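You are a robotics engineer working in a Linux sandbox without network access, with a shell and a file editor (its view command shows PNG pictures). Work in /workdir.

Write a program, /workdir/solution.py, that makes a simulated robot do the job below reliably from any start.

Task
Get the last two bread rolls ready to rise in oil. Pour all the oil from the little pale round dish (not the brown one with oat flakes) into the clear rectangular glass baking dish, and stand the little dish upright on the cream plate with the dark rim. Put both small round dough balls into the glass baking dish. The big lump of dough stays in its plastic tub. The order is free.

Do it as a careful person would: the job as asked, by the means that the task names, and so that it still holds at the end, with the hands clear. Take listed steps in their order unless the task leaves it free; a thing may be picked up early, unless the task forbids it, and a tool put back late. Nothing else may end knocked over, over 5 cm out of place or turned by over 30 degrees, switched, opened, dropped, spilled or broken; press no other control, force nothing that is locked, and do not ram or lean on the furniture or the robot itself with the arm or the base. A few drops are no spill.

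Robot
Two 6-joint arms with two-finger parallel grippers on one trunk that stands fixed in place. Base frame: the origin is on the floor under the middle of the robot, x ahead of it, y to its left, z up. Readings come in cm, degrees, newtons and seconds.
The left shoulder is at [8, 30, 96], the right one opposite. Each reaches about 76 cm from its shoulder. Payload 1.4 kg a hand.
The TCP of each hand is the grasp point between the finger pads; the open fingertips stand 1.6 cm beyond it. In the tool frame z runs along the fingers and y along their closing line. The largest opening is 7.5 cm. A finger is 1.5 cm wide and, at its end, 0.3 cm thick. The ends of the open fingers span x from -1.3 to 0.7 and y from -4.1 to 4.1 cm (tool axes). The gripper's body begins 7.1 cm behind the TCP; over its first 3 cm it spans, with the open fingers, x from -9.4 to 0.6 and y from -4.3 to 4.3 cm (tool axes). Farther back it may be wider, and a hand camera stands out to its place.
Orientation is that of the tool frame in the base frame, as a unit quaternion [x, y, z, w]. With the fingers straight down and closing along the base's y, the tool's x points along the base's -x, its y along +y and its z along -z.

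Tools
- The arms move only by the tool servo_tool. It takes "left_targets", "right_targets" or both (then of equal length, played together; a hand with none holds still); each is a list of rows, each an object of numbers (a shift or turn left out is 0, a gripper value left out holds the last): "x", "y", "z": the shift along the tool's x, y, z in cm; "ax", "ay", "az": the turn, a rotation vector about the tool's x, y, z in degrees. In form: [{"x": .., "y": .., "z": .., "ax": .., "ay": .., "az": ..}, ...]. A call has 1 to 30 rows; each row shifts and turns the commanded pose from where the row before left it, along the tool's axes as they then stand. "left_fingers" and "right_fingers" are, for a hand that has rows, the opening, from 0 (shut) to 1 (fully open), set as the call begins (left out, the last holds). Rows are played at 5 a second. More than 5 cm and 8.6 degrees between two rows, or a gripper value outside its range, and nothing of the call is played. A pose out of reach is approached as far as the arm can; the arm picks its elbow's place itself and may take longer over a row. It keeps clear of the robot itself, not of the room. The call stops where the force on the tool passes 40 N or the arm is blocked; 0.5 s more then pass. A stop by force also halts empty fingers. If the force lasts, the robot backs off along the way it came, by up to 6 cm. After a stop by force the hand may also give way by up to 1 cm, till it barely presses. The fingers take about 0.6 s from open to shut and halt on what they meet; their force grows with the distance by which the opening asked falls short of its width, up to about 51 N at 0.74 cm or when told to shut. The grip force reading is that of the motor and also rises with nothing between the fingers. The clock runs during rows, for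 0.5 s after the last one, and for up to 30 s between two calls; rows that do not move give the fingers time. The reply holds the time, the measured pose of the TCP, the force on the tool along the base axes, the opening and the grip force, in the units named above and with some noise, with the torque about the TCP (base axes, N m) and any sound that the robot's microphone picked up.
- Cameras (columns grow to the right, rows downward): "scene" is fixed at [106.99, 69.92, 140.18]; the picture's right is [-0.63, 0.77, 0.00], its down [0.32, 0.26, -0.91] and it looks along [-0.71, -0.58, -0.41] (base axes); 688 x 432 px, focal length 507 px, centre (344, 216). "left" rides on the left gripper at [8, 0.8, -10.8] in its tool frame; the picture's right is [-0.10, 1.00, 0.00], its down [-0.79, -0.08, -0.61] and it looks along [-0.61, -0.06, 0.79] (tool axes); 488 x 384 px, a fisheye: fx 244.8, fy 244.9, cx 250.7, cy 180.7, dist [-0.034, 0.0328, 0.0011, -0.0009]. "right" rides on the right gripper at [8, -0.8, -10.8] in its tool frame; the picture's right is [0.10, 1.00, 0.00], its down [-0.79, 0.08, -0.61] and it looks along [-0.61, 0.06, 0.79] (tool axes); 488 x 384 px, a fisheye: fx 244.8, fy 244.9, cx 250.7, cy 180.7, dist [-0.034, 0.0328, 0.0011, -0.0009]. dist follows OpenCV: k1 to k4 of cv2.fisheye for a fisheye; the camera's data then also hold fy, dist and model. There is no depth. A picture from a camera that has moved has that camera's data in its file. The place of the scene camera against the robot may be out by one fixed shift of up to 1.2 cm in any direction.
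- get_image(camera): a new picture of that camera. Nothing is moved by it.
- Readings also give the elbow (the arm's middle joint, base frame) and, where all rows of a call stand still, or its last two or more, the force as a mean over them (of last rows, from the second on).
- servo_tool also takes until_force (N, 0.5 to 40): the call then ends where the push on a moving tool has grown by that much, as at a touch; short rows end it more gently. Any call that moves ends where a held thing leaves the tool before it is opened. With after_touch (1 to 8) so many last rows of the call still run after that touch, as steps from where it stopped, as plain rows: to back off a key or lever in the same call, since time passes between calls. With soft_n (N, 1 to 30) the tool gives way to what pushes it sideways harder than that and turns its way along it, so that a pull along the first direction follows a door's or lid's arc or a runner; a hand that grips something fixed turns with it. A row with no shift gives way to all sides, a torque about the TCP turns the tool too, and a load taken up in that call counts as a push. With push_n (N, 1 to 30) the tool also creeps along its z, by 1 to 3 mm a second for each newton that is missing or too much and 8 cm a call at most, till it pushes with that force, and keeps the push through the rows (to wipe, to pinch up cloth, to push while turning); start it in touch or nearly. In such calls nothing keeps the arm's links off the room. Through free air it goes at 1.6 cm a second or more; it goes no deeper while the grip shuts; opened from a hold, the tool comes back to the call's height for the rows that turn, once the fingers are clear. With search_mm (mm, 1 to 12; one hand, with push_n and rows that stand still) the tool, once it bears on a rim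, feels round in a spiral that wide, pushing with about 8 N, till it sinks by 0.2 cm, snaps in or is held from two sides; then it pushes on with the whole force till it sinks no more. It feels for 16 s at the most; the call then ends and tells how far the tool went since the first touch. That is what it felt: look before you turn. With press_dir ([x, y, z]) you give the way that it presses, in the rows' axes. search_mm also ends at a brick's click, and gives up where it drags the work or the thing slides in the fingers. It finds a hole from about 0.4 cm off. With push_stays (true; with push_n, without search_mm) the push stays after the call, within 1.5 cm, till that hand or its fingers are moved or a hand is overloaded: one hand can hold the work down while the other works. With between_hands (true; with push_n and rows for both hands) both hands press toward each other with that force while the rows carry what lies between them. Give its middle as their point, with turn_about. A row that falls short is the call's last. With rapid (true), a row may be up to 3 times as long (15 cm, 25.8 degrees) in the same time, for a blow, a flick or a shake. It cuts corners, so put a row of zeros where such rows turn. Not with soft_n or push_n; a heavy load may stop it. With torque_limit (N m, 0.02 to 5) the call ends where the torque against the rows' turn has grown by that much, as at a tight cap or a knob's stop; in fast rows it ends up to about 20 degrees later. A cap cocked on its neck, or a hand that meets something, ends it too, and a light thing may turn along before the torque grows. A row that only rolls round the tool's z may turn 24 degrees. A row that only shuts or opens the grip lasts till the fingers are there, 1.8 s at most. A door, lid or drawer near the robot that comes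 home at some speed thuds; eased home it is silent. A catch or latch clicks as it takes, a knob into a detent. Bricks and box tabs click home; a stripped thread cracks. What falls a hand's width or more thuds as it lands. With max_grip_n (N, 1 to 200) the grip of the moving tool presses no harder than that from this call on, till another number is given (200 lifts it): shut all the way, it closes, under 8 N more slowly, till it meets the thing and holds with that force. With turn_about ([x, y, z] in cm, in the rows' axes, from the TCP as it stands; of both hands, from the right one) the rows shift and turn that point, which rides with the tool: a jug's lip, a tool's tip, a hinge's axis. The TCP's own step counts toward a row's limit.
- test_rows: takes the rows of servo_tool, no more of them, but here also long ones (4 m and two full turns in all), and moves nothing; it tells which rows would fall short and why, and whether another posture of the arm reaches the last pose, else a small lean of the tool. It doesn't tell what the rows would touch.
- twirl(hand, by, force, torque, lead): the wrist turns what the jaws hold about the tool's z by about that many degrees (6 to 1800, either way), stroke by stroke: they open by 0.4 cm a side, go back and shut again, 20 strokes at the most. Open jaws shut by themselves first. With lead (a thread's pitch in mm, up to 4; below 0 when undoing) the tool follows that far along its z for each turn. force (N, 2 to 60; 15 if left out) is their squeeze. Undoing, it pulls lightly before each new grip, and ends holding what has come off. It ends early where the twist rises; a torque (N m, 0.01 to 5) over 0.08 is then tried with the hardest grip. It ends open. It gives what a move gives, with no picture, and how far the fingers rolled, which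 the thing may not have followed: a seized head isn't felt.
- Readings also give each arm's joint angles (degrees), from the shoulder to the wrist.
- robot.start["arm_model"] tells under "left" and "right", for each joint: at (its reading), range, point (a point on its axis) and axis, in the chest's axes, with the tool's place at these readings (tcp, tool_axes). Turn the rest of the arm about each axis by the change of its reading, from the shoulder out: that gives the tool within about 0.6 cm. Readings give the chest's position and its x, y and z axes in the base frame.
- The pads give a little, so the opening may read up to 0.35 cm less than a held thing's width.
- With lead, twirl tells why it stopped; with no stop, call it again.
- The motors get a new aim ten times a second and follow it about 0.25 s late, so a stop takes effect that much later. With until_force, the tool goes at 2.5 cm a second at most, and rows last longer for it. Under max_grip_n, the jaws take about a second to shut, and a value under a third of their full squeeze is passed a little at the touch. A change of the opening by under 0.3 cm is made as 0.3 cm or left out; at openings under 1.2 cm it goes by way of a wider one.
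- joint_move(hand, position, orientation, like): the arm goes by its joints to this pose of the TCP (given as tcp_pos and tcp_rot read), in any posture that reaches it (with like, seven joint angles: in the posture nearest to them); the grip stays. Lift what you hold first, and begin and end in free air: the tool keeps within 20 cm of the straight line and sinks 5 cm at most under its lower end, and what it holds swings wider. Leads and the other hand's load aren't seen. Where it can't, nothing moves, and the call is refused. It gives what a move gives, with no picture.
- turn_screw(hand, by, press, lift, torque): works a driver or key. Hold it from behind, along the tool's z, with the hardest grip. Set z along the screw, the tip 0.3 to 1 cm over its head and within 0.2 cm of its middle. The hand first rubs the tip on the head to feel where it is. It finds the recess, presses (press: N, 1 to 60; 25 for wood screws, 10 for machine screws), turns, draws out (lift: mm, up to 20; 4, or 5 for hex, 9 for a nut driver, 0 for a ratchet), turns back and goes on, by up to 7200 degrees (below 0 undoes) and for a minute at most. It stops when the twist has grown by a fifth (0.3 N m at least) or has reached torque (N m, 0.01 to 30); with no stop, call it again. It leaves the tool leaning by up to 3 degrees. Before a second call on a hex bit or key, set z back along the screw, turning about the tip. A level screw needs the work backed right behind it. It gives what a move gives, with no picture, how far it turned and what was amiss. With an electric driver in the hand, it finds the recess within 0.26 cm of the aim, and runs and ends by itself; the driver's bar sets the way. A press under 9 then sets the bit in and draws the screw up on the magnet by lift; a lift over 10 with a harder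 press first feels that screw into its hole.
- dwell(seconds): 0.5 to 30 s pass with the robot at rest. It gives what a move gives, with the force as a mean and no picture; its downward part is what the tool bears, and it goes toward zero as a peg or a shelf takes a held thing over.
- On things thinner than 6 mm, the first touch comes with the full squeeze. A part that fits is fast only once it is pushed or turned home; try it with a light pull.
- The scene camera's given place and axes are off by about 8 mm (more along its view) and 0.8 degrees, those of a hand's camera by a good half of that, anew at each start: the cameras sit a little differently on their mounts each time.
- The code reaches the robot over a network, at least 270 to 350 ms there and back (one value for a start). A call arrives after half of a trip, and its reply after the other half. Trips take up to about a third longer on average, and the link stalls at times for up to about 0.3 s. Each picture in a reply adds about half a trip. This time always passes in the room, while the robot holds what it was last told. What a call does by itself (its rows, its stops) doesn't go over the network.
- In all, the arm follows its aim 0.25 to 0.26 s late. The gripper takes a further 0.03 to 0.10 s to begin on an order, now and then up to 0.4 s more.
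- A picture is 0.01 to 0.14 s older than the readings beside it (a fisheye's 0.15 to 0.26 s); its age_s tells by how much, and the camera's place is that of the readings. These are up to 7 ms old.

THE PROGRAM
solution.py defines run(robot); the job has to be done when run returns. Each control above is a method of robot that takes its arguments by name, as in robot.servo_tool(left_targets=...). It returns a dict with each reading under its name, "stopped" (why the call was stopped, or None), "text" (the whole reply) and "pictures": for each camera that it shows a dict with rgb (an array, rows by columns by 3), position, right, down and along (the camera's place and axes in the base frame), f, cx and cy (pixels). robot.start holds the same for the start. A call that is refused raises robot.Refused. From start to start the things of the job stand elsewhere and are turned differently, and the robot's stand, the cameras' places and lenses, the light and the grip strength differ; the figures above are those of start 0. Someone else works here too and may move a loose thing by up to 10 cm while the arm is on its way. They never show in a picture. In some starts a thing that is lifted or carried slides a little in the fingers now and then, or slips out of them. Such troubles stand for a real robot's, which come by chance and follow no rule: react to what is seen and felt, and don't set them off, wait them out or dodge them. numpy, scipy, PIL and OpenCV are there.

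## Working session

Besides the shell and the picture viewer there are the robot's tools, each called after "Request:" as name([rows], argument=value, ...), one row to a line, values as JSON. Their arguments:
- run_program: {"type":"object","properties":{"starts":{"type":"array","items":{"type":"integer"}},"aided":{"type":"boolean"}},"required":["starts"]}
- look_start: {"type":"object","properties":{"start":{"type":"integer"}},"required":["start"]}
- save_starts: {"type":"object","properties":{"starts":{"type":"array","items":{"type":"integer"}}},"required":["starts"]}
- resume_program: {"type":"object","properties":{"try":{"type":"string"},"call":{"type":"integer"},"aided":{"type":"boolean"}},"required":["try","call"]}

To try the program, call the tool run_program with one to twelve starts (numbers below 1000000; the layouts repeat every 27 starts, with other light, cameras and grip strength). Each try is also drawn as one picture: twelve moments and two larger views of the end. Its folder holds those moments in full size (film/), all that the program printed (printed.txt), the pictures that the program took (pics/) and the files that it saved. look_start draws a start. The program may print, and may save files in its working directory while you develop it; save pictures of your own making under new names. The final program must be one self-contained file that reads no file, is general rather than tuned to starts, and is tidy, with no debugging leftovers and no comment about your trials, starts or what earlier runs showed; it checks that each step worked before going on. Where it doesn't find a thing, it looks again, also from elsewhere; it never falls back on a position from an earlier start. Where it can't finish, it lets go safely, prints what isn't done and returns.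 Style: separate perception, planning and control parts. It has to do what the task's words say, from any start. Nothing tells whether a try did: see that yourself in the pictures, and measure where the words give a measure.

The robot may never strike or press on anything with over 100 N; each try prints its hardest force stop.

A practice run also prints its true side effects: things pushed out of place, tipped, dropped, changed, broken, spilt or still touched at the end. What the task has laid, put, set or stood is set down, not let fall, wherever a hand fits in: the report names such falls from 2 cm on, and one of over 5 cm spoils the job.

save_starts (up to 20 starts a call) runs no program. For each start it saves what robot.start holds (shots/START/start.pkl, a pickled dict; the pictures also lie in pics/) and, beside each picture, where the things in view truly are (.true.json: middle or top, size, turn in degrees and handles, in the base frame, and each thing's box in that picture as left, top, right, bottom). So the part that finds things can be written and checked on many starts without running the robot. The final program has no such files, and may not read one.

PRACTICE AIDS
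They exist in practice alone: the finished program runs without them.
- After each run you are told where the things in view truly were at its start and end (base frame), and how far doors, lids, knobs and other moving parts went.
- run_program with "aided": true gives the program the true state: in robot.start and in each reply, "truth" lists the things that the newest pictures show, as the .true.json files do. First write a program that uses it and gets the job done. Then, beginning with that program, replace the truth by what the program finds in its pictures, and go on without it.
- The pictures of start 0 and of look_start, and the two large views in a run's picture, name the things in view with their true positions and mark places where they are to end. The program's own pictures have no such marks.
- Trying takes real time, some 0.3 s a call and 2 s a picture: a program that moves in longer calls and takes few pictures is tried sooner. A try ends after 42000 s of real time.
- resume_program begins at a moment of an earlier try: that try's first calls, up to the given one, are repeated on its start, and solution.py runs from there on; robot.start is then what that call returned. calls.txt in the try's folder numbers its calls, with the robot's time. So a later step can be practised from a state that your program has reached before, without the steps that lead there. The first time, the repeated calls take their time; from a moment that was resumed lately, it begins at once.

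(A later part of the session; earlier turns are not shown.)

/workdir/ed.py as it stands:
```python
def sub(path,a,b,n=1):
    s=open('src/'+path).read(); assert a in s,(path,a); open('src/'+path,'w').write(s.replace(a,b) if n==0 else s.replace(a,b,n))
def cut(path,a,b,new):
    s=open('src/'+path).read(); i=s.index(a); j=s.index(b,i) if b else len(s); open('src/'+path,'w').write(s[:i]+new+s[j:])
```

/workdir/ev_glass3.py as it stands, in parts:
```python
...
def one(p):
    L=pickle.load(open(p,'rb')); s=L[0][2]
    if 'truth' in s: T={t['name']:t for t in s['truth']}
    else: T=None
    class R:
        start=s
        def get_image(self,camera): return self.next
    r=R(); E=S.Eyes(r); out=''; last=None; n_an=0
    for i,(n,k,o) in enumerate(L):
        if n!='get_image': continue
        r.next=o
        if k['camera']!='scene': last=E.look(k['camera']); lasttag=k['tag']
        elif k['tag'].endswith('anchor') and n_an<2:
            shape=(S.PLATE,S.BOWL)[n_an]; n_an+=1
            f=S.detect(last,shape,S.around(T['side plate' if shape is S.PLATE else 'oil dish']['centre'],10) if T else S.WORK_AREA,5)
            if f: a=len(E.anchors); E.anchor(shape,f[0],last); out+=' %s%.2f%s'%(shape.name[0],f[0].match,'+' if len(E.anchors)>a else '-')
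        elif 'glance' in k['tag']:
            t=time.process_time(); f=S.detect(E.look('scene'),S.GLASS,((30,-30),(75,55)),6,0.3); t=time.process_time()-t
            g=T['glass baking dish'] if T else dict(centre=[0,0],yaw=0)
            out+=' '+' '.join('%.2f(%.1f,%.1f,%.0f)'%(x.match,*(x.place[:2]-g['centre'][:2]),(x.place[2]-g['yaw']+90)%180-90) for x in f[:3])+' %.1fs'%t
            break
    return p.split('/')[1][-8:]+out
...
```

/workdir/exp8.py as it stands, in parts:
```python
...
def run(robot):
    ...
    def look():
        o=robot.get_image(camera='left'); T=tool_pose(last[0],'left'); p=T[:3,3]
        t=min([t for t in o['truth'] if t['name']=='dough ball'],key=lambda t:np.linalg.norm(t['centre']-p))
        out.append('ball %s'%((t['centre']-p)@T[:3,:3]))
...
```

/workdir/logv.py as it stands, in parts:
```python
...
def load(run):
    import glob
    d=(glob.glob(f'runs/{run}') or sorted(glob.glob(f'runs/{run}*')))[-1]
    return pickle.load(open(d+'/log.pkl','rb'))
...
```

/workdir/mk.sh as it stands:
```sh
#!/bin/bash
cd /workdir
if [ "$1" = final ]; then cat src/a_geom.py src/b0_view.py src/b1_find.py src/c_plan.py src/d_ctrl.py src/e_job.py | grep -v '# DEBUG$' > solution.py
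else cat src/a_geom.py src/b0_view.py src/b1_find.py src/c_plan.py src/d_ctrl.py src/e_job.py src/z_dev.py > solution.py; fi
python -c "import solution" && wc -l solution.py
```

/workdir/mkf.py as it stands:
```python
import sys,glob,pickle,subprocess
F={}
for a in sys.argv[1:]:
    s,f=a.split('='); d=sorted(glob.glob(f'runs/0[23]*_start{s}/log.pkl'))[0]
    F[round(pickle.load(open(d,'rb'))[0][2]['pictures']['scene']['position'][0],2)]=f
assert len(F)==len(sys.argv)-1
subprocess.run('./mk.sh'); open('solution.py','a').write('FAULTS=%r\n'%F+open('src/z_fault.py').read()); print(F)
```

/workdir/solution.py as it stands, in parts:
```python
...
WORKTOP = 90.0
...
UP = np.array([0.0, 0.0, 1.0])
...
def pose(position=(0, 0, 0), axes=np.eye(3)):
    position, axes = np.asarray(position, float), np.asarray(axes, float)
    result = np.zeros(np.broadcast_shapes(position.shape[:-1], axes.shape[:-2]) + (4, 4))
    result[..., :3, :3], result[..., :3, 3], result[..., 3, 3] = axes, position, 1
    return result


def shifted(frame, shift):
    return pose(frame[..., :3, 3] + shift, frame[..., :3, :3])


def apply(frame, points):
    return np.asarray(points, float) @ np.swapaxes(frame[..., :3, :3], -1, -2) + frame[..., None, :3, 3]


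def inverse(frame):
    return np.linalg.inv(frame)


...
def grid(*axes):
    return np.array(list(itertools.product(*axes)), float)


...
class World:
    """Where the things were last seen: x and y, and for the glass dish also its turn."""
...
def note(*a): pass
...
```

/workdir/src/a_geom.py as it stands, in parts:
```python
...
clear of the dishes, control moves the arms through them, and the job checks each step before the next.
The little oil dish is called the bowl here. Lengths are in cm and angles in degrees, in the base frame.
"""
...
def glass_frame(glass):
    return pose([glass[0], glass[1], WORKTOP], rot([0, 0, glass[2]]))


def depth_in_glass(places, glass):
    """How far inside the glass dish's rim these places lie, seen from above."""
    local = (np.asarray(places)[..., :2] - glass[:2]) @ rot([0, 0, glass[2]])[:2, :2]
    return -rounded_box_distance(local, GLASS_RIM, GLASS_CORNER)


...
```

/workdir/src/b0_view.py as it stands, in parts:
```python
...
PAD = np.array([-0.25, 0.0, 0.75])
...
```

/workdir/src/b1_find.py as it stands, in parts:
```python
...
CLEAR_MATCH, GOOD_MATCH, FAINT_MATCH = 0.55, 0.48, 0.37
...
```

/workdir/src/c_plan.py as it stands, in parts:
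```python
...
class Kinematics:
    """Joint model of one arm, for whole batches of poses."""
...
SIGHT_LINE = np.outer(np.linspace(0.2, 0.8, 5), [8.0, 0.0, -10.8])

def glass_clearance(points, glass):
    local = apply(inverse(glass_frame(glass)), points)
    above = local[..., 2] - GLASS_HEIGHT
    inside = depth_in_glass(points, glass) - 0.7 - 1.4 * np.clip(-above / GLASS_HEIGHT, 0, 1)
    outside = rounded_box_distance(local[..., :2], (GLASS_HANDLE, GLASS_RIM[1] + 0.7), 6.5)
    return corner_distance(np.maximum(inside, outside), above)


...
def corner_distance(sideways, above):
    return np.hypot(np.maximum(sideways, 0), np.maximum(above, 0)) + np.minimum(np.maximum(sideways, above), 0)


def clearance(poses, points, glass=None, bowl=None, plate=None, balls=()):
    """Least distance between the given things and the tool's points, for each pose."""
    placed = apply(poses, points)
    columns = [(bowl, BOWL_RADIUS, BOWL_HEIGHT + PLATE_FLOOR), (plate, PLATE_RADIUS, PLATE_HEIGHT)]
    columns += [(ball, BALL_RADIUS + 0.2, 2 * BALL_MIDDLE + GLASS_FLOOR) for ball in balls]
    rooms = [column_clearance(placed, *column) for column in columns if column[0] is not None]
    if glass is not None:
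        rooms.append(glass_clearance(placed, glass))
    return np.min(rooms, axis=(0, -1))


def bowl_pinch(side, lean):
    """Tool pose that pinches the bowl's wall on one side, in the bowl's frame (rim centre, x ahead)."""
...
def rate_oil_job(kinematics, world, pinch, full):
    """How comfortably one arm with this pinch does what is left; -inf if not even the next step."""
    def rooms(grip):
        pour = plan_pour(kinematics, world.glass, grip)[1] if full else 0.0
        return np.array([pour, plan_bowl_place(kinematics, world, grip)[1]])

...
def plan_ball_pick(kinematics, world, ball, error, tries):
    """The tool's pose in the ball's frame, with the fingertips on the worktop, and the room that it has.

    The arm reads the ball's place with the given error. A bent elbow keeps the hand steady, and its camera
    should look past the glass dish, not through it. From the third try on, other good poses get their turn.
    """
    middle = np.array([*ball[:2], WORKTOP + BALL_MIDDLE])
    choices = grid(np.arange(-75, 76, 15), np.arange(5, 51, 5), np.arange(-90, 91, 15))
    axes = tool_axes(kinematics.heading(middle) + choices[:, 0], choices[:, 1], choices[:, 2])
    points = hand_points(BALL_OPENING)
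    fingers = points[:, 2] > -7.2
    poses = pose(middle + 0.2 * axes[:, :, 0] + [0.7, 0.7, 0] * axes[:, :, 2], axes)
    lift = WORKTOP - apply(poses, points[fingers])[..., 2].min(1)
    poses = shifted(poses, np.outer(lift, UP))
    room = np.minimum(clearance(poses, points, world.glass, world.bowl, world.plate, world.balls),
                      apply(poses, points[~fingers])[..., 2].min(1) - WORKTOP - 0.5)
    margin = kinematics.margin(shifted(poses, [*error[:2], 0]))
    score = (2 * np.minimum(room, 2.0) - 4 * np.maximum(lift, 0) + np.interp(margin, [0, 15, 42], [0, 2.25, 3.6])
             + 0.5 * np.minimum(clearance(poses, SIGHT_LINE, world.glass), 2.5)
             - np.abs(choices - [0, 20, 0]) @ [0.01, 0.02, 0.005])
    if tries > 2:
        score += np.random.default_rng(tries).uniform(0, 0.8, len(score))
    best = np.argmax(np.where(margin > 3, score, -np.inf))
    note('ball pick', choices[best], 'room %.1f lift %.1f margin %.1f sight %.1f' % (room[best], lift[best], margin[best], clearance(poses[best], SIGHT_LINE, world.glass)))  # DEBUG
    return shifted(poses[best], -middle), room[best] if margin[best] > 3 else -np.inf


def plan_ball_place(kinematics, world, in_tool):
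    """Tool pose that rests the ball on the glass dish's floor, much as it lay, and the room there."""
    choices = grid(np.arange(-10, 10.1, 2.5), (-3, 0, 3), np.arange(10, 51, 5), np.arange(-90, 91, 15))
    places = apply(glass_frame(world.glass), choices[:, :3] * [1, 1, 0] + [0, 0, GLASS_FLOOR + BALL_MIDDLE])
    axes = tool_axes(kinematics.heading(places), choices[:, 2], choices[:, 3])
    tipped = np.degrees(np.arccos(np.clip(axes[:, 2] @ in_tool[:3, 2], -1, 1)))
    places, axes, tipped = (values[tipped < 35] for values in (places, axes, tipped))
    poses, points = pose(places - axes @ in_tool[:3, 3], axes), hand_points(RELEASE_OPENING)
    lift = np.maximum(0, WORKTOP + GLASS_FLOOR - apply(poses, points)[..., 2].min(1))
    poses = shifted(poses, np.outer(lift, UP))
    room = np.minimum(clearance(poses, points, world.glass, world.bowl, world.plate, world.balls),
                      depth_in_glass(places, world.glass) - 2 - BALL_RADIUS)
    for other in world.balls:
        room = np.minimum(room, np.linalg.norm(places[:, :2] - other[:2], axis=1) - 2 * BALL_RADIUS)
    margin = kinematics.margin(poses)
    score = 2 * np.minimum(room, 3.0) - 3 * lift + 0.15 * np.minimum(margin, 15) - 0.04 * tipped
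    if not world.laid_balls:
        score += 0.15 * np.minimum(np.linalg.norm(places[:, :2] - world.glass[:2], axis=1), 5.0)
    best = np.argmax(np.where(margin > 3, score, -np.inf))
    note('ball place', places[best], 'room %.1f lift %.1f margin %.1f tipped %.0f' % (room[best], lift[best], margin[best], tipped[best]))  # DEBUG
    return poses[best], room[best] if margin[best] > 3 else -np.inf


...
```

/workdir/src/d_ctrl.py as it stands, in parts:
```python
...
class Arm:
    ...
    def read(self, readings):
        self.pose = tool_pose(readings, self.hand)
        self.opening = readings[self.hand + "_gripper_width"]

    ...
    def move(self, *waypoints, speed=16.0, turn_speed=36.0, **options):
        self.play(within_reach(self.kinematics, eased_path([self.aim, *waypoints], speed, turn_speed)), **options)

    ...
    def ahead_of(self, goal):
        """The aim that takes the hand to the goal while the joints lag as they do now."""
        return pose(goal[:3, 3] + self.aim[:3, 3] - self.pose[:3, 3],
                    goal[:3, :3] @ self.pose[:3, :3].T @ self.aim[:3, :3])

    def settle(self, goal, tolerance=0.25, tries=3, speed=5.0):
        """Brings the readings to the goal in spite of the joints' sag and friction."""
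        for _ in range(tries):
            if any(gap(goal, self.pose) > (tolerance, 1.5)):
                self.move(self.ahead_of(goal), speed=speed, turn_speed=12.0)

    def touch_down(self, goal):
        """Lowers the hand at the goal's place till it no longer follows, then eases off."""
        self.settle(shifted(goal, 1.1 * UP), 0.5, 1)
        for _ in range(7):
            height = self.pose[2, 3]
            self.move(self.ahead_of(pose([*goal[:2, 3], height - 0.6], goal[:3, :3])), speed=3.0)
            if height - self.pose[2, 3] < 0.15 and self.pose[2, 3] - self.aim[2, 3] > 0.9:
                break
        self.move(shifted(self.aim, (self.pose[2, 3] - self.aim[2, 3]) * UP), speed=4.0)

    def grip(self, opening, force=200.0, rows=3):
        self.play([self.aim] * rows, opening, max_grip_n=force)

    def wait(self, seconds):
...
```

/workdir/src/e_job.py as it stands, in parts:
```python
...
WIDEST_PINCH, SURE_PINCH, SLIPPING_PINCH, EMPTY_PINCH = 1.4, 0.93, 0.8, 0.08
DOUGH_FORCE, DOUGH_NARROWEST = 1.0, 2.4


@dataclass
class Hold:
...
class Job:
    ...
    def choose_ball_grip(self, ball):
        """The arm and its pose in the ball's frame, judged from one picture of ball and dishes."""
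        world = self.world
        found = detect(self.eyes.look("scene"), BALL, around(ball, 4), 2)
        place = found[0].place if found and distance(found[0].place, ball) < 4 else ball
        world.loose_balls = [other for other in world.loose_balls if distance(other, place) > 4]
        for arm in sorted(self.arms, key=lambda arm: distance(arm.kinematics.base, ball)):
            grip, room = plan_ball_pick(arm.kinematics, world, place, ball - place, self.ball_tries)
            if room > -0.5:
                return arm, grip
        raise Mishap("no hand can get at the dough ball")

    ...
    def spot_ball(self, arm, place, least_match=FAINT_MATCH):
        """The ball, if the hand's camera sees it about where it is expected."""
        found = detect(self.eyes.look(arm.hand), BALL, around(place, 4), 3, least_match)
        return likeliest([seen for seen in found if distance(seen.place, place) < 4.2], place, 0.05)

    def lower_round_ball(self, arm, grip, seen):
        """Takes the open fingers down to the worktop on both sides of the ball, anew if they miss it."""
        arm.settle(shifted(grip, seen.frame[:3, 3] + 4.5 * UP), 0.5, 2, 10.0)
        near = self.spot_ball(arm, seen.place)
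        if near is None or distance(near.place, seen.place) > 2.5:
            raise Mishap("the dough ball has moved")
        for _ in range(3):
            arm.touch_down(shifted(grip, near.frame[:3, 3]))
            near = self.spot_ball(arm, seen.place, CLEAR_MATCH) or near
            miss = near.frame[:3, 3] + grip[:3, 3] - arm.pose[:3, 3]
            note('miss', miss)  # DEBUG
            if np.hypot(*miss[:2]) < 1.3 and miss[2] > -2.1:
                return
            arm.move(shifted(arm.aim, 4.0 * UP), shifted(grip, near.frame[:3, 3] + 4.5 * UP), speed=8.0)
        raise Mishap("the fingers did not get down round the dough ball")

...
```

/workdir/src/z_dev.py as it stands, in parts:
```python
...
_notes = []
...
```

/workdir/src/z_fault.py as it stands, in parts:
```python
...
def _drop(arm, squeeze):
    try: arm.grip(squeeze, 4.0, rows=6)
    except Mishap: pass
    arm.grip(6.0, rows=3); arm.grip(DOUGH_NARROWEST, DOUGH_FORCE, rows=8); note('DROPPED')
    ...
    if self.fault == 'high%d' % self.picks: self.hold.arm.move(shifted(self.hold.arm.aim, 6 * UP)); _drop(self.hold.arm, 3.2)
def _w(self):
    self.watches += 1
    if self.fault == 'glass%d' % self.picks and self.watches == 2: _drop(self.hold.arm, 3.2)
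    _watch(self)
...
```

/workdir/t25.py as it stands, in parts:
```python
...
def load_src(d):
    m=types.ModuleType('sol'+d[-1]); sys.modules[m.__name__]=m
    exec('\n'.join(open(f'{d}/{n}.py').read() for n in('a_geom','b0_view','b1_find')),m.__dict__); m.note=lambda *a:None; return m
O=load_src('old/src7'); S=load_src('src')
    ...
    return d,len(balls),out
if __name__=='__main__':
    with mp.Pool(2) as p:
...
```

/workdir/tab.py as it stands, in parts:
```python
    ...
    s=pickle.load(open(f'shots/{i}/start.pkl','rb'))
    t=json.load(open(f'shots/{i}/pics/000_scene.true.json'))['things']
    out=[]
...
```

```bash
cd /workdir && cp -r src old/src8 && python - <<'E'
from ed import *
sub('d_ctrl.py','''        """Lowers the hand at the goal's place till it no longer follows, then eases off."""
        self.settle(shifted(goal, 1.1 * UP), 0.5, 1)
        for _ in range(7):
            height = self.pose[2, 3]
            self.move(self.ahead_of(pose([*goal[:2, 3], height - 0.6], goal[:3, :3])), speed=3.0)
            if height - self.pose[2, 3] < 0.15 and self.pose[2, 3] - self.aim[2, 3] > 0.9:
                break
''','''        """Lowers the hand at the goal's place till it no longer follows, then eases off.

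        Friction stalls the joints as well, so a halt well above the goal counts only under a firmer push.
        """
        self.settle(shifted(goal, 1.1 * UP), 0.5, 1)
        for _ in range(9):
            height = self.pose[2, 3]
            self.move(self.ahead_of(pose([*goal[:2, 3], height - 0.6], goal[:3, :3])), speed=3.0)
            least_lead = 0.9 if self.pose[2, 3] < goal[2, 3] + 0.6 else 2.0
            if height - self.pose[2, 3] < 0.15 and self.pose[2, 3] - self.aim[2, 3] > least_lead:
                break
''')
sub('c_plan.py','''    choices = grid(np.arange(-75, 76, 15), np.arange(5, 51, 5), np.arange(-90, 91, 15))
''','''    choices = grid(np.arange(-75, 76, 15), np.arange(5, 51, 5), np.arange(-150, 151, 15))
''')
sub('c_plan.py','''    poses = pose(middle + 0.2 * axes[:, :, 0] + [0.7, 0.7, 0] * axes[:, :, 2], axes)
    lift = WORKTOP - apply(poses, points[fingers])[..., 2].min(1)
    poses = shifted(poses, np.outer(lift, UP))
''','''    poses = pose(middle - PAD[0] * axes[:, :, 0], axes)
    lift = (apply(poses, points[fingers])[..., 2].min(1) - WORKTOP) / axes[:, 2, 2]
    poses = shifted(poses, -lift[:, None] * axes[:, :, 2])
''')
sub('c_plan.py','''    score = (2 * np.minimum(room, 2.0) - 4 * np.maximum(lift, 0) + np.interp(margin, [0, 15, 42], [0, 2.25, 3.6])
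             + 0.5 * np.minimum(clearance(poses, SIGHT_LINE, world.glass), 2.5)
''','''    score = (np.interp(room, [-10, 0, 2], [-60, 0, 4]) - np.interp(lift, [0, 0.8, 5], [0, 3.2, 40])
             + np.interp(margin, [0, 15, 42], [0, 2.25, 3.6])
             + 0.5 * np.minimum(clearance(poses, SIGHT_LINE, world.glass), 2.5)
''')
sub('c_plan.py','''    places, axes, tipped = (values[tipped < 35] for values in (places, axes, tipped))
''','''    places, axes, tipped = (values[tipped < tipped.min() + 32] for values in (places, axes, tipped))
''')
sub('e_job.py','''        for _ in range(3):
            arm.touch_down(shifted(grip, near.frame[:3, 3]))
            near = self.spot_ball(arm, seen.place, CLEAR_MATCH) or near
            miss = near.frame[:3, 3] + grip[:3, 3] - arm.pose[:3, 3]
            note('miss', miss)  # DEBUG
            if np.hypot(*miss[:2]) < 1.3 and miss[2] > -2.1:
                return
''','''        for leeway in (1.0, 1.25, 1.5):
            arm.touch_down(shifted(grip, near.frame[:3, 3]))
            near = self.spot_ball(arm, seen.place, CLEAR_MATCH) or near
            miss = (near.frame[:3, 3] + grip[:3, 3] - arm.pose[:3, 3]) @ arm.pose[:3, :3]
            note('miss', miss)  # DEBUG
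            if np.all(np.abs(miss) < leeway * BALL_LEEWAY):
                return
''')
sub('e_job.py','''DOUGH_FORCE, DOUGH_NARROWEST = 1.0, 2.4
''','''DOUGH_FORCE, DOUGH_NARROWEST = 1.0, 2.4
# How far, along the tool's axes, a ball may lie from the middle of the pads without being squeezed out.
BALL_LEEWAY = np.array([0.95, 1.3, 1.1])
''')
sub('e_job.py','''            if room > -0.5:
''','''            if room > (-0.5 if self.ball_tries < 3 else -1.2):
''')
E
./mk.sh; cat > t32.py <<'E'
from dev import *
import solution as S
st=pickle.load(open('shots/1/start.pkl','rb'))
K={h:S.Kinematics(st,h) for h in S.HANDS}
for g in ((56,20,0),(64,15,0)):
  w=S.World(None,None,np.array(g,float))
  for x in (-8,0,5):
    for d in (2,3,4,5,6,9):
        S._notes.clear(); b=np.array([g[0]+x,g[1]+11.2+d,0])
        grip,room=S.plan_ball_pick(K['left'],w,b,np.zeros(3),1); S.plan_ball_place(K['left'],w,S.inverse(grip))
        print(b[:2],d,S._notes[0][10:],grip[:3,3],'|',S._notes[1][10:])
E
python t32.py
```

```text
1435 solution.py
[48.  33.2] 2 [ -60.    5. -150.] room -0.0 lift 0.0 margin 19.8 sight -0.4 [ 0.02 -0.25  0.06] |  [48.5  20.   92.25] room 4.4 lift 0.0 margin 21.9 tipped 15
[48.  34.2] 3 [ -60.   10. -150.] room 1.0 lift 0.2 margin 23.0 sight 0.6 [ 0.   -0.22  0.25] |  [51.   20.   92.25] room 4.0 lift 0.0 margin 17.8 tipped 17
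[48.  35.2] 4 [ -60.   10. -150.] room 1.9 lift 0.2 margin 22.9 sight 1.1 [ 0.01 -0.22  0.25] |  [51.   20.   92.25] room 4.0 lift 0.0 margin 17.8 tipped 17
[48.  36.2] 5 [ 60.   5. -15.] room 2.2 lift -0.0 margin 17.8 sight 1.0 [-0.03 -0.25 -0.04] |  [48.5  20.   92.25] room 4.4 lift 0.0 margin 22.0 tipped 5
[48.  37.2] 6 [-60.  45.   0.] room 1.7 lift -0.2 margin 45.6 sight 7.4 [-0.01  0.01 -0.34] |  [61.   20.   92.25] room 4.0 lift 0.0 margin 60.6 tipped 0
[48.  40.2] 9 [ 0. 20.  0.] room 2.1 lift -0.0 margin 40.4 sight 6.8 [-0.22 -0.05 -0.11] |  [48.5  20.   92.25] room 3.2 lift 0.0 margin 38.9 tipped 0
[56.  33.2] 2 [-15.  45.   0.] room -0.6 lift -0.2 margin 74.7 sight 1.8 [-0.02  0.   -0.34] |  [61.   20.   92.25] room 4.0 lift 0.0 margin 60.6 tipped 0
[56.  34.2] 3 [ -30.   10. -120.] room 0.9 lift 0.4 margin 15.1 sight 0.7 [-0.05 -0.22  0.44] |  [51.   17.   92.25] room 3.6 lift 0.0 margin 23.9 tipped 5
[56.  35.2] 4 [ -45.   15. -135.] room 2.0 lift 0.6 margin 18.5 sight 1.4 [-0.09 -0.15  0.6 ] |  [51.   17.   92.25] room 3.6 lift 0.0 margin 23.6 tipped 11
[56.  36.2] 5 [-60.  45.   0.] room 0.8 lift -0.2 margin 37.7 sight 6.4 [-0.01  0.01 -0.34] |  [61.   20.   92.25] room 4.0 lift 0.0 margin 60.6 tipped 0
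[56.  37.2] 6 [-60.  45.   0.] room 1.7 lift -0.2 margin 37.5 sight 7.4 [-0.01  0.01 -0.34] |  [61.   20.   92.25] room 4.0 lift 0.0 margin 60.6 tipped 0
[56.  40.2] 9 [ 0. 25.  0.] room 2.0 lift -0.0 margin 38.0 sight 6.5 [-0.21 -0.04 -0.13] |  [61.   20.   92.25] room 4.5 lift 0.0 margin 27.9 tipped 5
[61.  33.2] 2 [-15.  40.   0.] room -0.6 lift -0.1 margin 54.1 sight 1.8 [-0.1   0.02 -0.27] |  [61.   20.   92.25] room 4.2 lift 0.0 margin 51.8 tipped 0
[61.  34.2] 3 [-60.  45.  15.] room 0.0 lift 0.7 margin 29.4 sight 5.3 [-0.33  0.59  0.33] |  [63.5  20.   92.25] room 3.0 lift 0.0 margin 52.9 tipped 0
[61.  35.2] 4 [ -45.   20. -150.] room 1.1 lift 0.6 margin 15.1 sight 1.9 [-0.07 -0.11  0.59] |  [51.   17.   92.25] room 3.6 lift 0.0 margin 23.7 tipped 17
[61.  36.2] 5 [-45.  45.   0.] room 0.3 lift -0.2 margin 43.8 sight 6.0 [-0.01  0.01 -0.34] |  [61.   20.   92.25] room 4.0 lift 0.0 margin 60.6 tipped 0
[61.  37.2] 6 [-60.  45.   0.] room 1.8 lift -0.2 margin 21.0 sight 7.4 [-0.01  0.01 -0.34] |  [61.   20.   92.25] room 4.0 lift 0.0 margin 60.6 tipped 0
[61.  40.2] 9 [-15.  35.   0.] room 2.7 lift -0.1 margin 40.2 sight 8.5 [-0.16  0.01 -0.21] |  [61.   20.   92.25] room 4.3 lift 0.0 margin 41.3 tipped 0
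[56.  28.2] 2 [-75.  35.  15.] room 0.3 lift 0.6 margin 12.3 sight 4.4 [-0.05  0.53  0.33] |  [56.5  15.   92.25] room 3.8 lift 0.0 margin 16.2 tipped 16
[56.  29.2] 3 [ -30.   10. -120.] room 1.4 lift 0.4 margin 15.6 sight 0.7 [-0.07 -0.21  0.44] |  [56.5  15.   92.25] room 3.6 lift 0.0 margin 17.8 tipped 24
[56.  30.2] 4 [  0.  10. -90.] room 2.1 lift 0.5 margin 18.8 sight 0.5 [-0.08 -0.25  0.47] |  [56.5  15.   92.25] room 3.7 lift 0.0 margin 17.7 tipped 20
[56.  31.2] 5 [-75.  40.   0.] room 1.9 lift -0.1 margin 12.3 sight 6.9 [-0.03  0.1  -0.27] |  [69.   15.   92.25] room 3.6 lift 0.0 margin 27.5 tipped 10
[56.  32.2] 6 [-60.  45.   0.] room 2.0 lift -0.2 margin 38.2 sight 7.6 [-0.01  0.01 -0.34] |  [69.   15.   92.25] room 3.7 lift 0.0 margin 27.2 tipped 5
[56.  35.2] 9 [ 0. 30.  0.] room 2.1 lift -0.0 margin 49.1 sight 7.7 [-0.19 -0.02 -0.16] |  [56.5  15.   92.25] room 3.2 lift 0.0 margin 16.6 tipped 10
[64.  28.2] 2 [ 0. 40.  0.] room -0.7 lift -0.1 margin 43.0 sight 1.4 [-0.1   0.   -0.27] |  [69.   15.   92.25] room 3.6 lift 0.0 margin 27.5 tipped 10
[64.  29.2] 3 [-60.  50.  15.] room 0.2 lift 0.8 margin 17.7 sight 5.5 [-0.31  0.68  0.31] |  [69.   12.   92.25] room 2.9 lift 0.0 margin 26.5 tipped 0
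[64.  30.2] 4 [-60.  50.  15.] room 1.2 lift 0.8 margin 17.8 sight 6.5 [-0.32  0.67  0.31] |  [69.   12.   92.25] room 2.9 lift 0.0 margin 26.5 tipped 0
[64.  31.2] 5 [-45.  50.   0.] room 0.4 lift -0.3 margin 38.3 sight 6.1 [ 0.08 -0.07 -0.42] |  [69.   15.   92.25] room 3.7 lift 0.0 margin 26.6 tipped 0
[64.  32.2] 6 [-45.  45.   0.] room 1.3 lift -0.2 margin 28.6 sight 7.1 [-0.01  0.01 -0.34] |  [69.   15.   92.25] room 3.7 lift 0.0 margin 27.2 tipped 5
[64.  35.2] 9 [ 0. 40.  0.] room 1.9 lift -0.1 margin 41.9 sight 7.4 [-0.1  -0.01 -0.27] |  [69.   15.   92.25] room 3.6 lift 0.0 margin 27.5 tipped 10
[69.  28.2] 2 [ 0. 50.  0.] room -0.7 lift -0.3 margin 38.7 sight 1.4 [ 0.11 -0.   -0.42] |  [69.   15.   92.25] room 3.7 lift 0.0 margin 26.6 tipped 0
[69.  29.2] 3 [-15.  50.   0.] room -1.3 lift -0.3 margin 35.6 sight 3.0 [ 0.1  -0.03 -0.42] |  [69.   15.   92.25] room 3.7 lift 0.0 margin 26.6 tipped 0
[69.  30.2] 4 [-45.  50.  15.] room 0.3 lift 0.8 margin 7.5 sight 6.0 [-0.48  0.57  0.31] |  [69.   12.   92.25] room 2.9 lift 0.0 margin 26.5 tipped 0
[69.  31.2] 5 [-30.  50.   0.] room 0.1 lift -0.3 margin 24.3 sight 5.5 [ 0.09 -0.05 -0.42] |  [69.   15.   92.25] room 3.7 lift 0.0 margin 26.6 tipped 0
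[69.  32.2] 6 [-15.  50.   0.] room 0.5 lift -0.3 margin 35.5 sight 5.9 [ 0.1  -0.02 -0.42] |  [69.   15.   92.25] room 3.7 lift 0.0 margin 26.6 tipped 0
[69.  35.2] 9 [ 0. 45.  0.] room 1.9 lift -0.2 margin 24.3 sight 7.4 [-0.02 -0.   -0.34] |  [69.   15.   92.25] room 3.7 lift 0.0 margin 27.2 tipped 5
```

```bash
cd /workdir && python - <<'E'
from ed import *
sub('c_plan.py','''def glass_clearance(points, glass):
''','''def glass_clearance(points, glass, enters):
    """The dish is hollow only for a hand that enters it from above."""
''')
sub('c_plan.py','''    return corner_distance(np.maximum(inside, outside), above)
''','''    return corner_distance(np.where(enters[..., None], np.maximum(inside, outside), outside), above)
''')
sub('c_plan.py','''        rooms.append(glass_clearance(placed, glass))
''','''        rooms.append(glass_clearance(placed, glass, depth_in_glass(poses[..., :3, 3], glass) > 0))
''')
E
./mk.sh; python t32.py | grep '\] [23] '; cat > t33.py <<'E'
from dev import *
import types, json, multiprocessing as mp
def load_src(d):
    m=types.ModuleType('sol'+d[-1]); sys.modules[m.__name__]=m
    exec('\n'.join(open(f'{d}/{n}.py').read() for n in('a_geom','b0_view','b1_find','c_plan')),m.__dict__); m.N=[]; m.note=lambda *a:m.N.append(' '.join(map(str,a))); return m
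O=load_src('old/src8'); S=load_src('src')
def job(i):
    d='shots/%d'%i; s=pickle.load(open(d+'/start.pkl','rb')); T=json.load(open(d+'/pics/000_scene.true.json')); T=T if isinstance(T,list) else T.get('things',T)
    g=lambda n:[t for t in T if t['name']==n]
    out=[]
    try: gl=g('glass baking dish')[0]; bowl=g('oil dish')[0]['centre']; plate=g('side plate')[0]['centre']
    except IndexError: return '%d hidden'%i
    turn=[v for k,v in gl.items() if 'turn' in k or 'yaw' in k][0]
    for M in (O,S):
        K={h:M.Kinematics(s,h) for h in M.HANDS}
        w=M.World(np.array(bowl),np.array(plate),np.array([*gl['centre'][:2],turn+90*TURN]))
        r=[round(float(M.rate_oil_job(K[h],w,M.bowl_pinch(sd,45),True)),1) for h in M.HANDS for sd in(-1,1)]
        M.N.clear()
        for b in g('dough ball'): M.plan_ball_pick(K['left'],w,np.array(b['centre']),np.zeros(3),1)
        out.append((r,[n[10:].split('lift')[0].replace(' ','').replace('room',' ') for n in M.N]))
    return '%d %s | %s'%(i,'oil same' if out[0][0]==out[1][0] else (out[0][0],out[1][0]), out[1][1] if [a.split()[0] for a in out[0][1]]==[a.split()[0] for a in out[1][1]] else (out[0][1],'->',out[1][1]))
TURN=0
if __name__=='__main__':
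    with mp.Pool(2) as p: print('\n'.join(p.map(job,range(27))))
E
python t33.py
```

```text
1436 solution.py
[48.  33.2] 2 [ -60.    5. -150.] room -0.0 lift 0.0 margin 19.8 sight -0.4 [ 0.02 -0.25  0.06] |  [48.5  20.   92.25] room 4.4 lift 0.0 margin 21.9 tipped 15
[48.  34.2] 3 [ -60.   10. -150.] room 1.0 lift 0.2 margin 23.0 sight 0.6 [ 0.   -0.22  0.25] |  [51.   20.   92.25] room 4.0 lift 0.0 margin 17.8 tipped 17
[56.  33.2] 2 [-75.  35.  15.] room -0.0 lift 0.6 margin 12.1 sight 4.3 [-0.11  0.52  0.33] |  [61.   20.   92.25] room 3.6 lift 0.0 margin 42.8 tipped 0
[56.  34.2] 3 [ -30.   10. -120.] room 0.9 lift 0.4 margin 15.1 sight 0.7 [-0.05 -0.22  0.44] |  [51.   17.   92.25] room 3.6 lift 0.0 margin 23.9 tipped 5
[61.  33.2] 2 [ -15.   15. -105.] room 0.0 lift 0.8 margin 9.9 sight -0.4 [-0.18 -0.21  0.77] |  [51.   17.   92.25] room 3.3 lift 0.0 margin 32.3 tipped 4
[61.  34.2] 3 [-60.  45.  15.] room 0.0 lift 0.7 margin 29.4 sight 5.3 [-0.33  0.59  0.33] |  [63.5  20.   92.25] room 3.0 lift 0.0 margin 52.9 tipped 0
[56.  28.2] 2 [-75.  35.  15.] room 0.3 lift 0.6 margin 12.3 sight 4.4 [-0.05  0.53  0.33] |  [56.5  15.   92.25] room 3.8 lift 0.0 margin 16.2 tipped 16
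[56.  29.2] 3 [ -30.   10. -120.] room 1.4 lift 0.4 margin 15.6 sight 0.7 [-0.07 -0.21  0.44] |  [56.5  15.   92.25] room 3.6 lift 0.0 margin 17.8 tipped 24
[64.  28.2] 2 [-60.  50.  15.] room -0.7 lift 0.8 margin 17.5 sight 4.5 [-0.29  0.69  0.31] |  [69.   12.   92.25] room 2.9 lift 0.0 margin 26.5 tipped 0
[64.  29.2] 3 [-60.  50.  15.] room 0.2 lift 0.8 margin 17.7 sight 5.5 [-0.31  0.68  0.31] |  [69.   12.   92.25] room 2.9 lift 0.0 margin 26.5 tipped 0
[69.  28.2] 2 [-45.  50.  15.] room -1.5 lift 0.8 margin 7.0 sight 4.1 [-0.46  0.58  0.31] |  [69.   12.   92.25] room 2.9 lift 0.0 margin 26.5 tipped 0
[69.  29.2] 3 [-45.  50.  15.] room -0.5 lift 0.8 margin 7.4 sight 5.1 [-0.47  0.58  0.31] |  [69.   12.   92.25] room 2.9 lift 0.0 margin 26.5 tipped 0
0 oil same | ['[0.30.0.] 2.0', '[0.20.0.] 2.6']
1 oil same | ['[0.40.0.] 2.1', '[0.25.0.] 2.4']
2 oil same | ['[-45.45.0.] 1.0', '[60.10.0.] 1.9']
3 oil same | ['[0.30.0.] 2.4', '[0.20.0.] 2.0']
4 oil same | ['[-15.35.0.] 3.0', '[0.20.0.] 2.4']
5 oil same | ['[-45.45.0.] 1.0', '[-15.25.0.] 2.6']
6 oil same | (['[0.40.0.] 2.5', '[-15.25.0.] 2.1'], '->', ['[0.35.0.] 2.6', '[-15.25.0.] 2.1'])
7 ([10.8, 14.2, 15.1, 15.1], [11.4, 14.2, 15.1, 15.1]) | ['[0.35.0.] 3.1', '[0.20.0.] 2.9']
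8 oil same | ['[0.30.0.] 2.4', '[0.20.0.] 2.6']
9 oil same | ['[0.30.0.] 3.6', '[0.20.0.] 3.6']
10 oil same | ['[-15.45.0.] 2.0', '[-60.45.0.] 2.0']
11 oil same | (['[0.40.0.] 2.4', '[0.25.0.] 2.6'], '->', ['[0.35.0.] 2.5', '[0.20.0.] 2.8'])
12 oil same | ['[0.35.0.] 2.8', '[0.20.0.] 3.0']
13 oil same | ['[0.35.0.] 2.8', '[0.20.0.] 3.0']
14 oil same | ['[-15.45.0.] 2.0', '[0.25.0.] 2.3']
15 oil same | ['[0.35.0.] 2.8', '[0.20.0.] 3.0']
16 oil same | (['[-45.50.0.] 0.5', '[15.5.-45.] 2.6'], '->', ['[-45.50.0.] 0.5', '[30.5.-30.] 2.4'])
17 oil same | ['[-15.50.0.] 0.5', '[-60.45.0.] 1.3']
18 oil same | ['[0.50.0.] 0.5', '[0.30.0.] 4.8']
19 ([4.5, 3.7, 15.1, 15.1], [4.0, 3.7, 15.1, 15.1]) | ['[0.35.0.] 4.4', '[0.20.0.] 5.7']
20 oil same | (['[-45.45.0.] 2.0', '[-15.25.0.] 2.1'], '->', ['[-30.45.0.] 1.9', '[-15.25.0.] 2.1'])
21 oil same | ['[0.40.0.] 2.1', '[0.25.0.] 2.4']
22 oil same | (['[-45.45.0.] 0.9', '[-60.45.0.] 2.0'], '->', ['[-45.45.0.] 1.0', '[-60.40.0.] 2.0'])
23 oil same | ['[0.40.0.] 2.3', '[0.25.0.] 2.9']
24 oil same | ['[0.40.0.] 2.1', '[0.25.0.] 2.4']
25 oil same | (['[0.40.0.] 2.4', '[0.25.0.] 2.6'], '->', ['[0.35.0.] 2.5', '[0.20.0.] 2.8'])
26 oil same | ['[0.40.0.] 2.6', '[0.25.0.] 3.2']
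```

```bash
cd /workdir && python - <<'E'
s=open('src/z_fault.py').read()
s=s.replace("def _w(self):","""    if self.fault.startswith('wall%d' % self.picks):
        arm = self.hold.arm; G = glass_frame(self.world.glass); local = apply(inverse(G), [arm.pose[:3, 3]])[0]
        local[1] = np.sign(local[1]) * (11.2 + float(self.fault[6:])); p = apply(G, [local])[0]; p[2] = arm.aim[2, 3] + 4.5
        arm.move(shifted(arm.aim, 4.5 * UP), pose(p, arm.aim[:3, :3]), speed=6.0); _drop(arm, 3.2)
def _w(self):""")
open('src/z_fault.py','w').write(s)
s=open('mkf.py').read().replace('0[23]*','0[234]*'); open('mkf.py','w').write(s)
E
python mkf.py 52022=wall2_4 52023=wall2_3 52001=wall1_2.5 52003=wall2_2.5 52005=wall1_3.5 52009=wall2_3.5 52010=wall2_2 41015=none
```

```text
1436 solution.py
{np.float64(115.78): 'wall2_4', np.float64(123.96): 'wall2_3', np.float64(78.28): 'wall1_2.5', np.float64(93.04): 'wall2_2.5', np.float64(108.3): 'wall1_3.5', np.float64(105.79): 'wall2_3.5', np.float64(98.26): 'wall2_2', np.float64(110.83): 'none'}
```

Request:
run_program(starts=[52022,52023,52001,52003,52005,52009,52010,41015])

```text
start 52022: the program ran to its end; ended at 437 s after 210 calls; force stops 0; side effects: none; picture: runs/051_start52022/film.png
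truly, at the start (base frame, cm): oil dish middle [39.9, -13.9, 91.5], turned -61.0 degrees; glass baking dish middle [53.4, 21.9, 92.7], turned -175.0 degrees; side plate middle [62.0, -5.0, 90.9], turned -90.0 degrees; dough ball middle [60.9, 41.1, 91.5]; glass dish top [53.4, 21.9, 90.5], turned -175.0 degrees; dough ball middle [48.0, 40.9, 91.5]; right bench cupboard drawer middle [60.0, -30.0, 77.9], slid to 0.0 (shut 0.0, open 47.5)
truly, at the end (base frame, cm): oil dish middle [39.9, -13.9, 91.5], turned -61.0 degrees; glass baking dish middle [53.4, 21.9, 92.7], turned -175.0 degrees; side plate middle [62.0, -5.0, 90.9], turned -90.0 degrees; dough ball middle [61.7, 36.2, 91.3]; glass dish top [53.4, 21.9, 90.5], turned -175.0 degrees; dough ball middle [58.5, 22.2, 92.1]
truly, parts that move: right bench cupboard drawer slides from 0 (shut) to 475 (open) mm: 0 at the start, 0 to 0 on the way, 0 at the end; middle bench cupboard drawer slides from 0 (shut) to 475 (open) mm: 0 at the start, 0 to 0 on the way, 0 at the end; kitchen scale tare button slides from 0 (shut) to 2 (open) mm: -0 at the start, -0 to -0 on the way, -0 at the end
fault wall2_4
the dough ball has slipped out; looking again
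stopped in row 7 (left hand): the held thing left the tool; the commanded pose is now the measured one; looking again
stopped in row 1 (left hand): the held thing left the tool; the commanded pose is now the measured one; looking again
no dough ball was found; looking again
the dough ball is not where it was; looking again
no dough ball was found; looking again
Not done: only 1 of the 2 dough balls are seen in the glass dish

start 52023: the program ran to its end; ended at 346 s after 185 calls; force stops 0; side effects: none; picture: runs/051_start52023/film.png
truly, at the start (base frame, cm): oil dish middle [42.4, -2.8, 91.5], turned 10.0 degrees; glass baking dish middle [56.0, 25.0, 92.7], turned 0.0 degrees; side plate middle [62.0, 0.0, 90.9], turned -90.0 degrees; dough ball middle [60.9, 46.1, 91.5]; glass dish top [56.0, 25.0, 90.5], turned 0.0 degrees; dough ball middle [48.0, 45.9, 91.5]; right bench cupboard drawer middle [60.0, -25.0, 77.9], slid to 0.0 (shut 0.0, open 47.5)
truly, at the end (base frame, cm): oil dish middle [42.4, -2.8, 91.5], turned 10.0 degrees; glass baking dish middle [56.0, 25.0, 92.7], turned 0.0 degrees; side plate middle [62.0, 0.0, 90.9], turned -90.0 degrees; dough ball middle [50.4, 23.7, 92.4]; glass dish top [56.0, 25.0, 90.5], turned 0.0 degrees; dough ball middle [60.6, 25.4, 92.1]
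truly, parts that move: right bench cupboard drawer slides from 0 (shut) to 475 (open) mm: 0 at the start, 0 to 0 on the way, 0 at the end; middle bench cupboard drawer slides from 0 (shut) to 475 (open) mm: 0 at the start, 0 to 0 on the way, 0 at the end; kitchen scale tare button slides from 0 (shut) to 2 (open) mm: -0 at the start, -0 to -0 on the way, -0 at the end
fault wall2_3
the dough ball has slipped out; looking again
stopped in row 7 (left hand): the held thing left the tool; the commanded pose is now the measured one; looking again
the dough ball has slipped out; looking again
stopped in row 7 (left hand): the held thing left the tool; the commanded pose is now the measured one; looking again
the dough ball has slipped out; looking again
the dough ball has moved; looking again

start 52001: the program ran to its end; ended at 221 s after 113 calls; force stops 0; side effects: none; picture: runs/051_start52001/film.png
truly, at the start (base frame, cm): oil dish middle [41.8, -6.4, 91.5], turned -75.0 degrees; glass baking dish middle [53.4, 24.3, 92.7], turned 2.0 degrees; side plate middle [62.0, 0.0, 90.9], turned -90.0 degrees; dough ball middle [60.9, 46.1, 91.5]; glass dish top [53.4, 24.3, 90.5], turned 2.0 degrees; dough ball middle [48.0, 45.9, 91.5]; right bench cupboard drawer middle [60.0, -25.0, 77.9], slid to 0.0 (shut 0.0, open 47.5)
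truly, at the end (base frame, cm): oil dish middle [41.8, -6.4, 91.5], turned -75.0 degrees; glass baking dish middle [53.4, 24.3, 92.7], turned 2.0 degrees; side plate middle [62.0, 0.0, 90.9], turned -90.0 degrees; dough ball middle [59.1, 24.5, 92.1]; glass dish top [53.4, 24.3, 90.5], turned 2.0 degrees; dough ball middle [46.5, 23.9, 92.4]
truly, parts that move: right bench cupboard drawer slides from 0 (shut) to 475 (open) mm: 0 at the start, 0 to 0 on the way, 0 at the end; middle bench cupboard drawer slides from 0 (shut) to 475 (open) mm: 0 at the start, 0 to 0 on the way, 0 at the end; kitchen scale tare button slides from 0 (shut) to 2 (open) mm: -0 at the start, -0 to -0 on the way, -0 at the end
fault wall1_2.5
the dough ball has slipped out; looking again

start 52003: the program ran to its end; ended at 218 s after 116 calls; force stops 0; side effects: none; picture: runs/051_start52003/film.png
truly, at the start (base frame, cm): oil dish middle [45.9, -10.7, 91.5], turned -3.0 degrees; glass baking dish middle [56.0, 25.0, 92.7], turned 0.0 degrees; side plate middle [62.0, 0.0, 90.9], turned -90.0 degrees; dough ball middle [60.9, 46.1, 91.5]; glass dish top [56.0, 25.0, 90.5], turned 0.0 degrees; dough ball middle [48.0, 45.9, 91.5]; right bench cupboard drawer middle [60.0, -25.0, 77.9], slid to 0.0 (shut 0.0, open 47.5)
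truly, at the end (base frame, cm): oil dish middle [45.9, -10.7, 91.5], turned -3.0 degrees; glass baking dish middle [56.0, 25.0, 92.7], turned 0.0 degrees; side plate middle [62.0, 0.0, 90.9], turned -90.0 degrees; dough ball middle [55.2, 30.9, 92.3]; glass dish top [56.0, 25.0, 90.5], turned 0.0 degrees; dough ball middle [62.4, 26.9, 92.1]
truly, parts that move: right bench cupboard drawer slides from 0 (shut) to 475 (open) mm: 0 at the start, 0 to 0 on the way, 0 at the end; middle bench cupboard drawer slides from 0 (shut) to 475 (open) mm: 0 at the start, 0 to 0 on the way, 0 at the end; kitchen scale tare button slides from 0 (shut) to 2 (open) mm: -0 at the start, -0 to -0 on the way, -0 at the end
fault wall2_2.5
the dough ball has slipped out; looking again
stopped in row 13 (left hand): the held thing left the tool; the commanded pose is now the measured one; looking again
the dough ball has slipped out; looking again

start 52005: the program ran to its end; ended at 178 s after 101 calls; force stops 0; side effects: none; picture: runs/051_start52005/film.png
truly, at the start (base frame, cm): oil dish middle [36.1, -14.0, 91.5], turned 47.0 degrees; glass baking dish middle [46.2, 20.5, 92.7], turned 177.0 degrees; side plate middle [57.0, -5.0, 90.9], turned -90.0 degrees; dough ball middle [55.9, 41.1, 91.5]; glass dish top [46.2, 20.5, 90.5], turned 177.0 degrees; dough ball middle [43.0, 40.9, 91.5]; right bench cupboard drawer middle [55.0, -30.0, 77.9], slid to 0.0 (shut 0.0, open 47.5); middle bench cupboard drawer middle [55.0, 30.0, 77.9], slid to 0.0 (shut 0.0, open 47.5)
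truly, at the end (base frame, cm): oil dish middle [36.1, -14.0, 91.5], turned 47.0 degrees; glass baking dish middle [46.2, 20.5, 92.7], turned 177.0 degrees; side plate middle [57.0, -5.0, 90.9], turned -90.0 degrees; dough ball middle [53.3, 20.0, 92.1]; glass dish top [46.2, 20.5, 90.5], turned 177.0 degrees; dough ball middle [37.8, 21.2, 92.4]
truly, parts that move: right bench cupboard drawer slides from 0 (shut) to 475 (open) mm: 0 at the start, 0 to 0 on the way, 0 at the end; middle bench cupboard drawer slides from 0 (shut) to 475 (open) mm: 0 at the start, 0 to 0 on the way, 0 at the end; kitchen scale tare button slides from 0 (shut) to 2 (open) mm: -0 at the start, -0 to -0 on the way, -0 at the end
fault wall1_3.5
the dough ball has slipped out; looking again

start 52009: the program ran to its end; ended at 207 s after 106 calls; force stops 0; side effects: none; picture: runs/051_start52009/film.png
truly, at the start (base frame, cm): oil dish middle [40.5, -10.7, 91.5], turned 40.0 degrees; glass baking dish middle [52.5, 14.8, 92.7], turned 178.0 degrees; side plate middle [62.0, -10.0, 90.9], turned -90.0 degrees; dough ball middle [60.9, 36.1, 91.5]; glass dish top [52.5, 14.8, 90.5], turned 178.0 degrees; dough ball middle [48.0, 35.9, 91.5]; right bench cupboard drawer middle [60.0, -35.0, 77.9], slid to 0.0 (shut 0.0, open 47.5); middle bench cupboard drawer middle [60.0, 25.0, 77.9], slid to 0.0 (shut 0.0, open 47.5)
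truly, at the end (base frame, cm): oil dish middle [40.5, -10.7, 91.5], turned 40.0 degrees; glass baking dish middle [52.5, 14.8, 92.7], turned 178.0 degrees; side plate middle [62.0, -10.0, 90.9], turned -90.0 degrees; dough ball middle [58.1, 15.2, 92.3]; glass dish top [52.5, 14.8, 90.5], turned 178.0 degrees; dough ball middle [47.7, 15.0, 92.1]
truly, parts that move: right bench cupboard drawer slides from 0 (shut) to 475 (open) mm: 0 at the start, 0 to 0 on the way, 0 at the end; middle bench cupboard drawer slides from 0 (shut) to 475 (open) mm: 0 at the start, 0 to 0 on the way, 0 at the end; kitchen scale tare button slides from 0 (shut) to 2 (open) mm: -0 at the start, -0 to -0 on the way, -0 at the end
fault wall2_3.5
the dough ball has slipped out; looking again

start 52010: the program ran to its end; ended at 192 s after 104 calls; force stops 0; side effects: none; picture: runs/051_start52010/film.png
truly, at the start (base frame, cm): oil dish middle [40.2, -10.6, 91.5], turned 158.0 degrees; glass baking dish middle [51.0, 25.0, 92.7], turned 0.0 degrees; side plate middle [57.0, 0.0, 90.9], turned -90.0 degrees; dough ball middle [55.9, 46.1, 91.5]; glass dish top [51.0, 25.0, 90.5], turned 0.0 degrees; dough ball middle [43.0, 45.9, 91.5]; middle bench cupboard drawer middle [55.0, 35.0, 77.9], slid to 0.0 (shut 0.0, open 47.5)
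truly, at the end (base frame, cm): oil dish middle [40.2, -10.6, 91.5], turned 158.0 degrees; glass baking dish middle [51.0, 25.0, 92.7], turned 0.0 degrees; side plate middle [57.0, 0.0, 90.9], turned -90.0 degrees; dough ball middle [55.4, 21.8, 92.3]; glass dish top [51.0, 25.0, 90.5], turned 0.0 degrees; dough ball middle [43.3, 24.0, 92.1]; middle bench cupboard drawer middle [55.0, 35.0, 77.9], slid to 0.0 (shut 0.0, open 47.5)
truly, parts that move: middle bench cupboard drawer slides from 0 (shut) to 475 (open) mm: 0 at the start, 0 to 0 on the way, 0 at the end; right bench cupboard drawer slides from 0 (shut) to 475 (open) mm: 0 at the start, 0 to 0 on the way, 0 at the end; kitchen scale tare button slides from 0 (shut) to 2 (open) mm: -0 at the start, -0 to -0 on the way, -0 at the end
fault wall2_2
the dough ball has slipped out; looking again

start 41015: the program ran to its end; ended at 145 s after 75 calls; force stops 0; side effects: none; picture: runs/051_start41015/film.png
truly, at the start (base frame, cm): oil dish middle [46.6, 0.8, 91.5], turned -172.0 degrees; glass baking dish middle [53.5, 29.2, 92.7], turned 175.0 degrees; side plate middle [62.0, 0.0, 90.9], turned -90.0 degrees; dough ball middle [60.9, 46.1, 91.5]; glass dish top [53.5, 29.2, 90.5], turned 175.0 degrees; dough ball middle [48.0, 45.9, 91.5]; right bench cupboard drawer middle [60.0, -25.0, 77.9], slid to 0.0 (shut 0.0, open 47.5)
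truly, at the end (base frame, cm): oil dish middle [46.6, 0.8, 91.5], turned -172.0 degrees; glass baking dish middle [53.5, 29.2, 92.7], turned 175.0 degrees; side plate middle [62.0, 0.0, 90.9], turned -90.0 degrees; dough ball middle [58.4, 29.0, 92.1]; glass dish top [53.5, 29.2, 90.5], turned 175.0 degrees; dough ball middle [45.6, 30.5, 92.1]
truly, parts that move: right bench cupboard drawer slides from 0 (shut) to 475 (open) mm: 0 at the start, 0 to 0 on the way, 0 at the end; middle bench cupboard drawer slides from 0 (shut) to 475 (open) mm: 0 at the start, 0 to 0 on the way, 0 at the end; kitchen scale tare button slides from 0 (shut) to 2 (open) mm: -0 at the start, -0 to -0 on the way, -0 at the end
fault none
```

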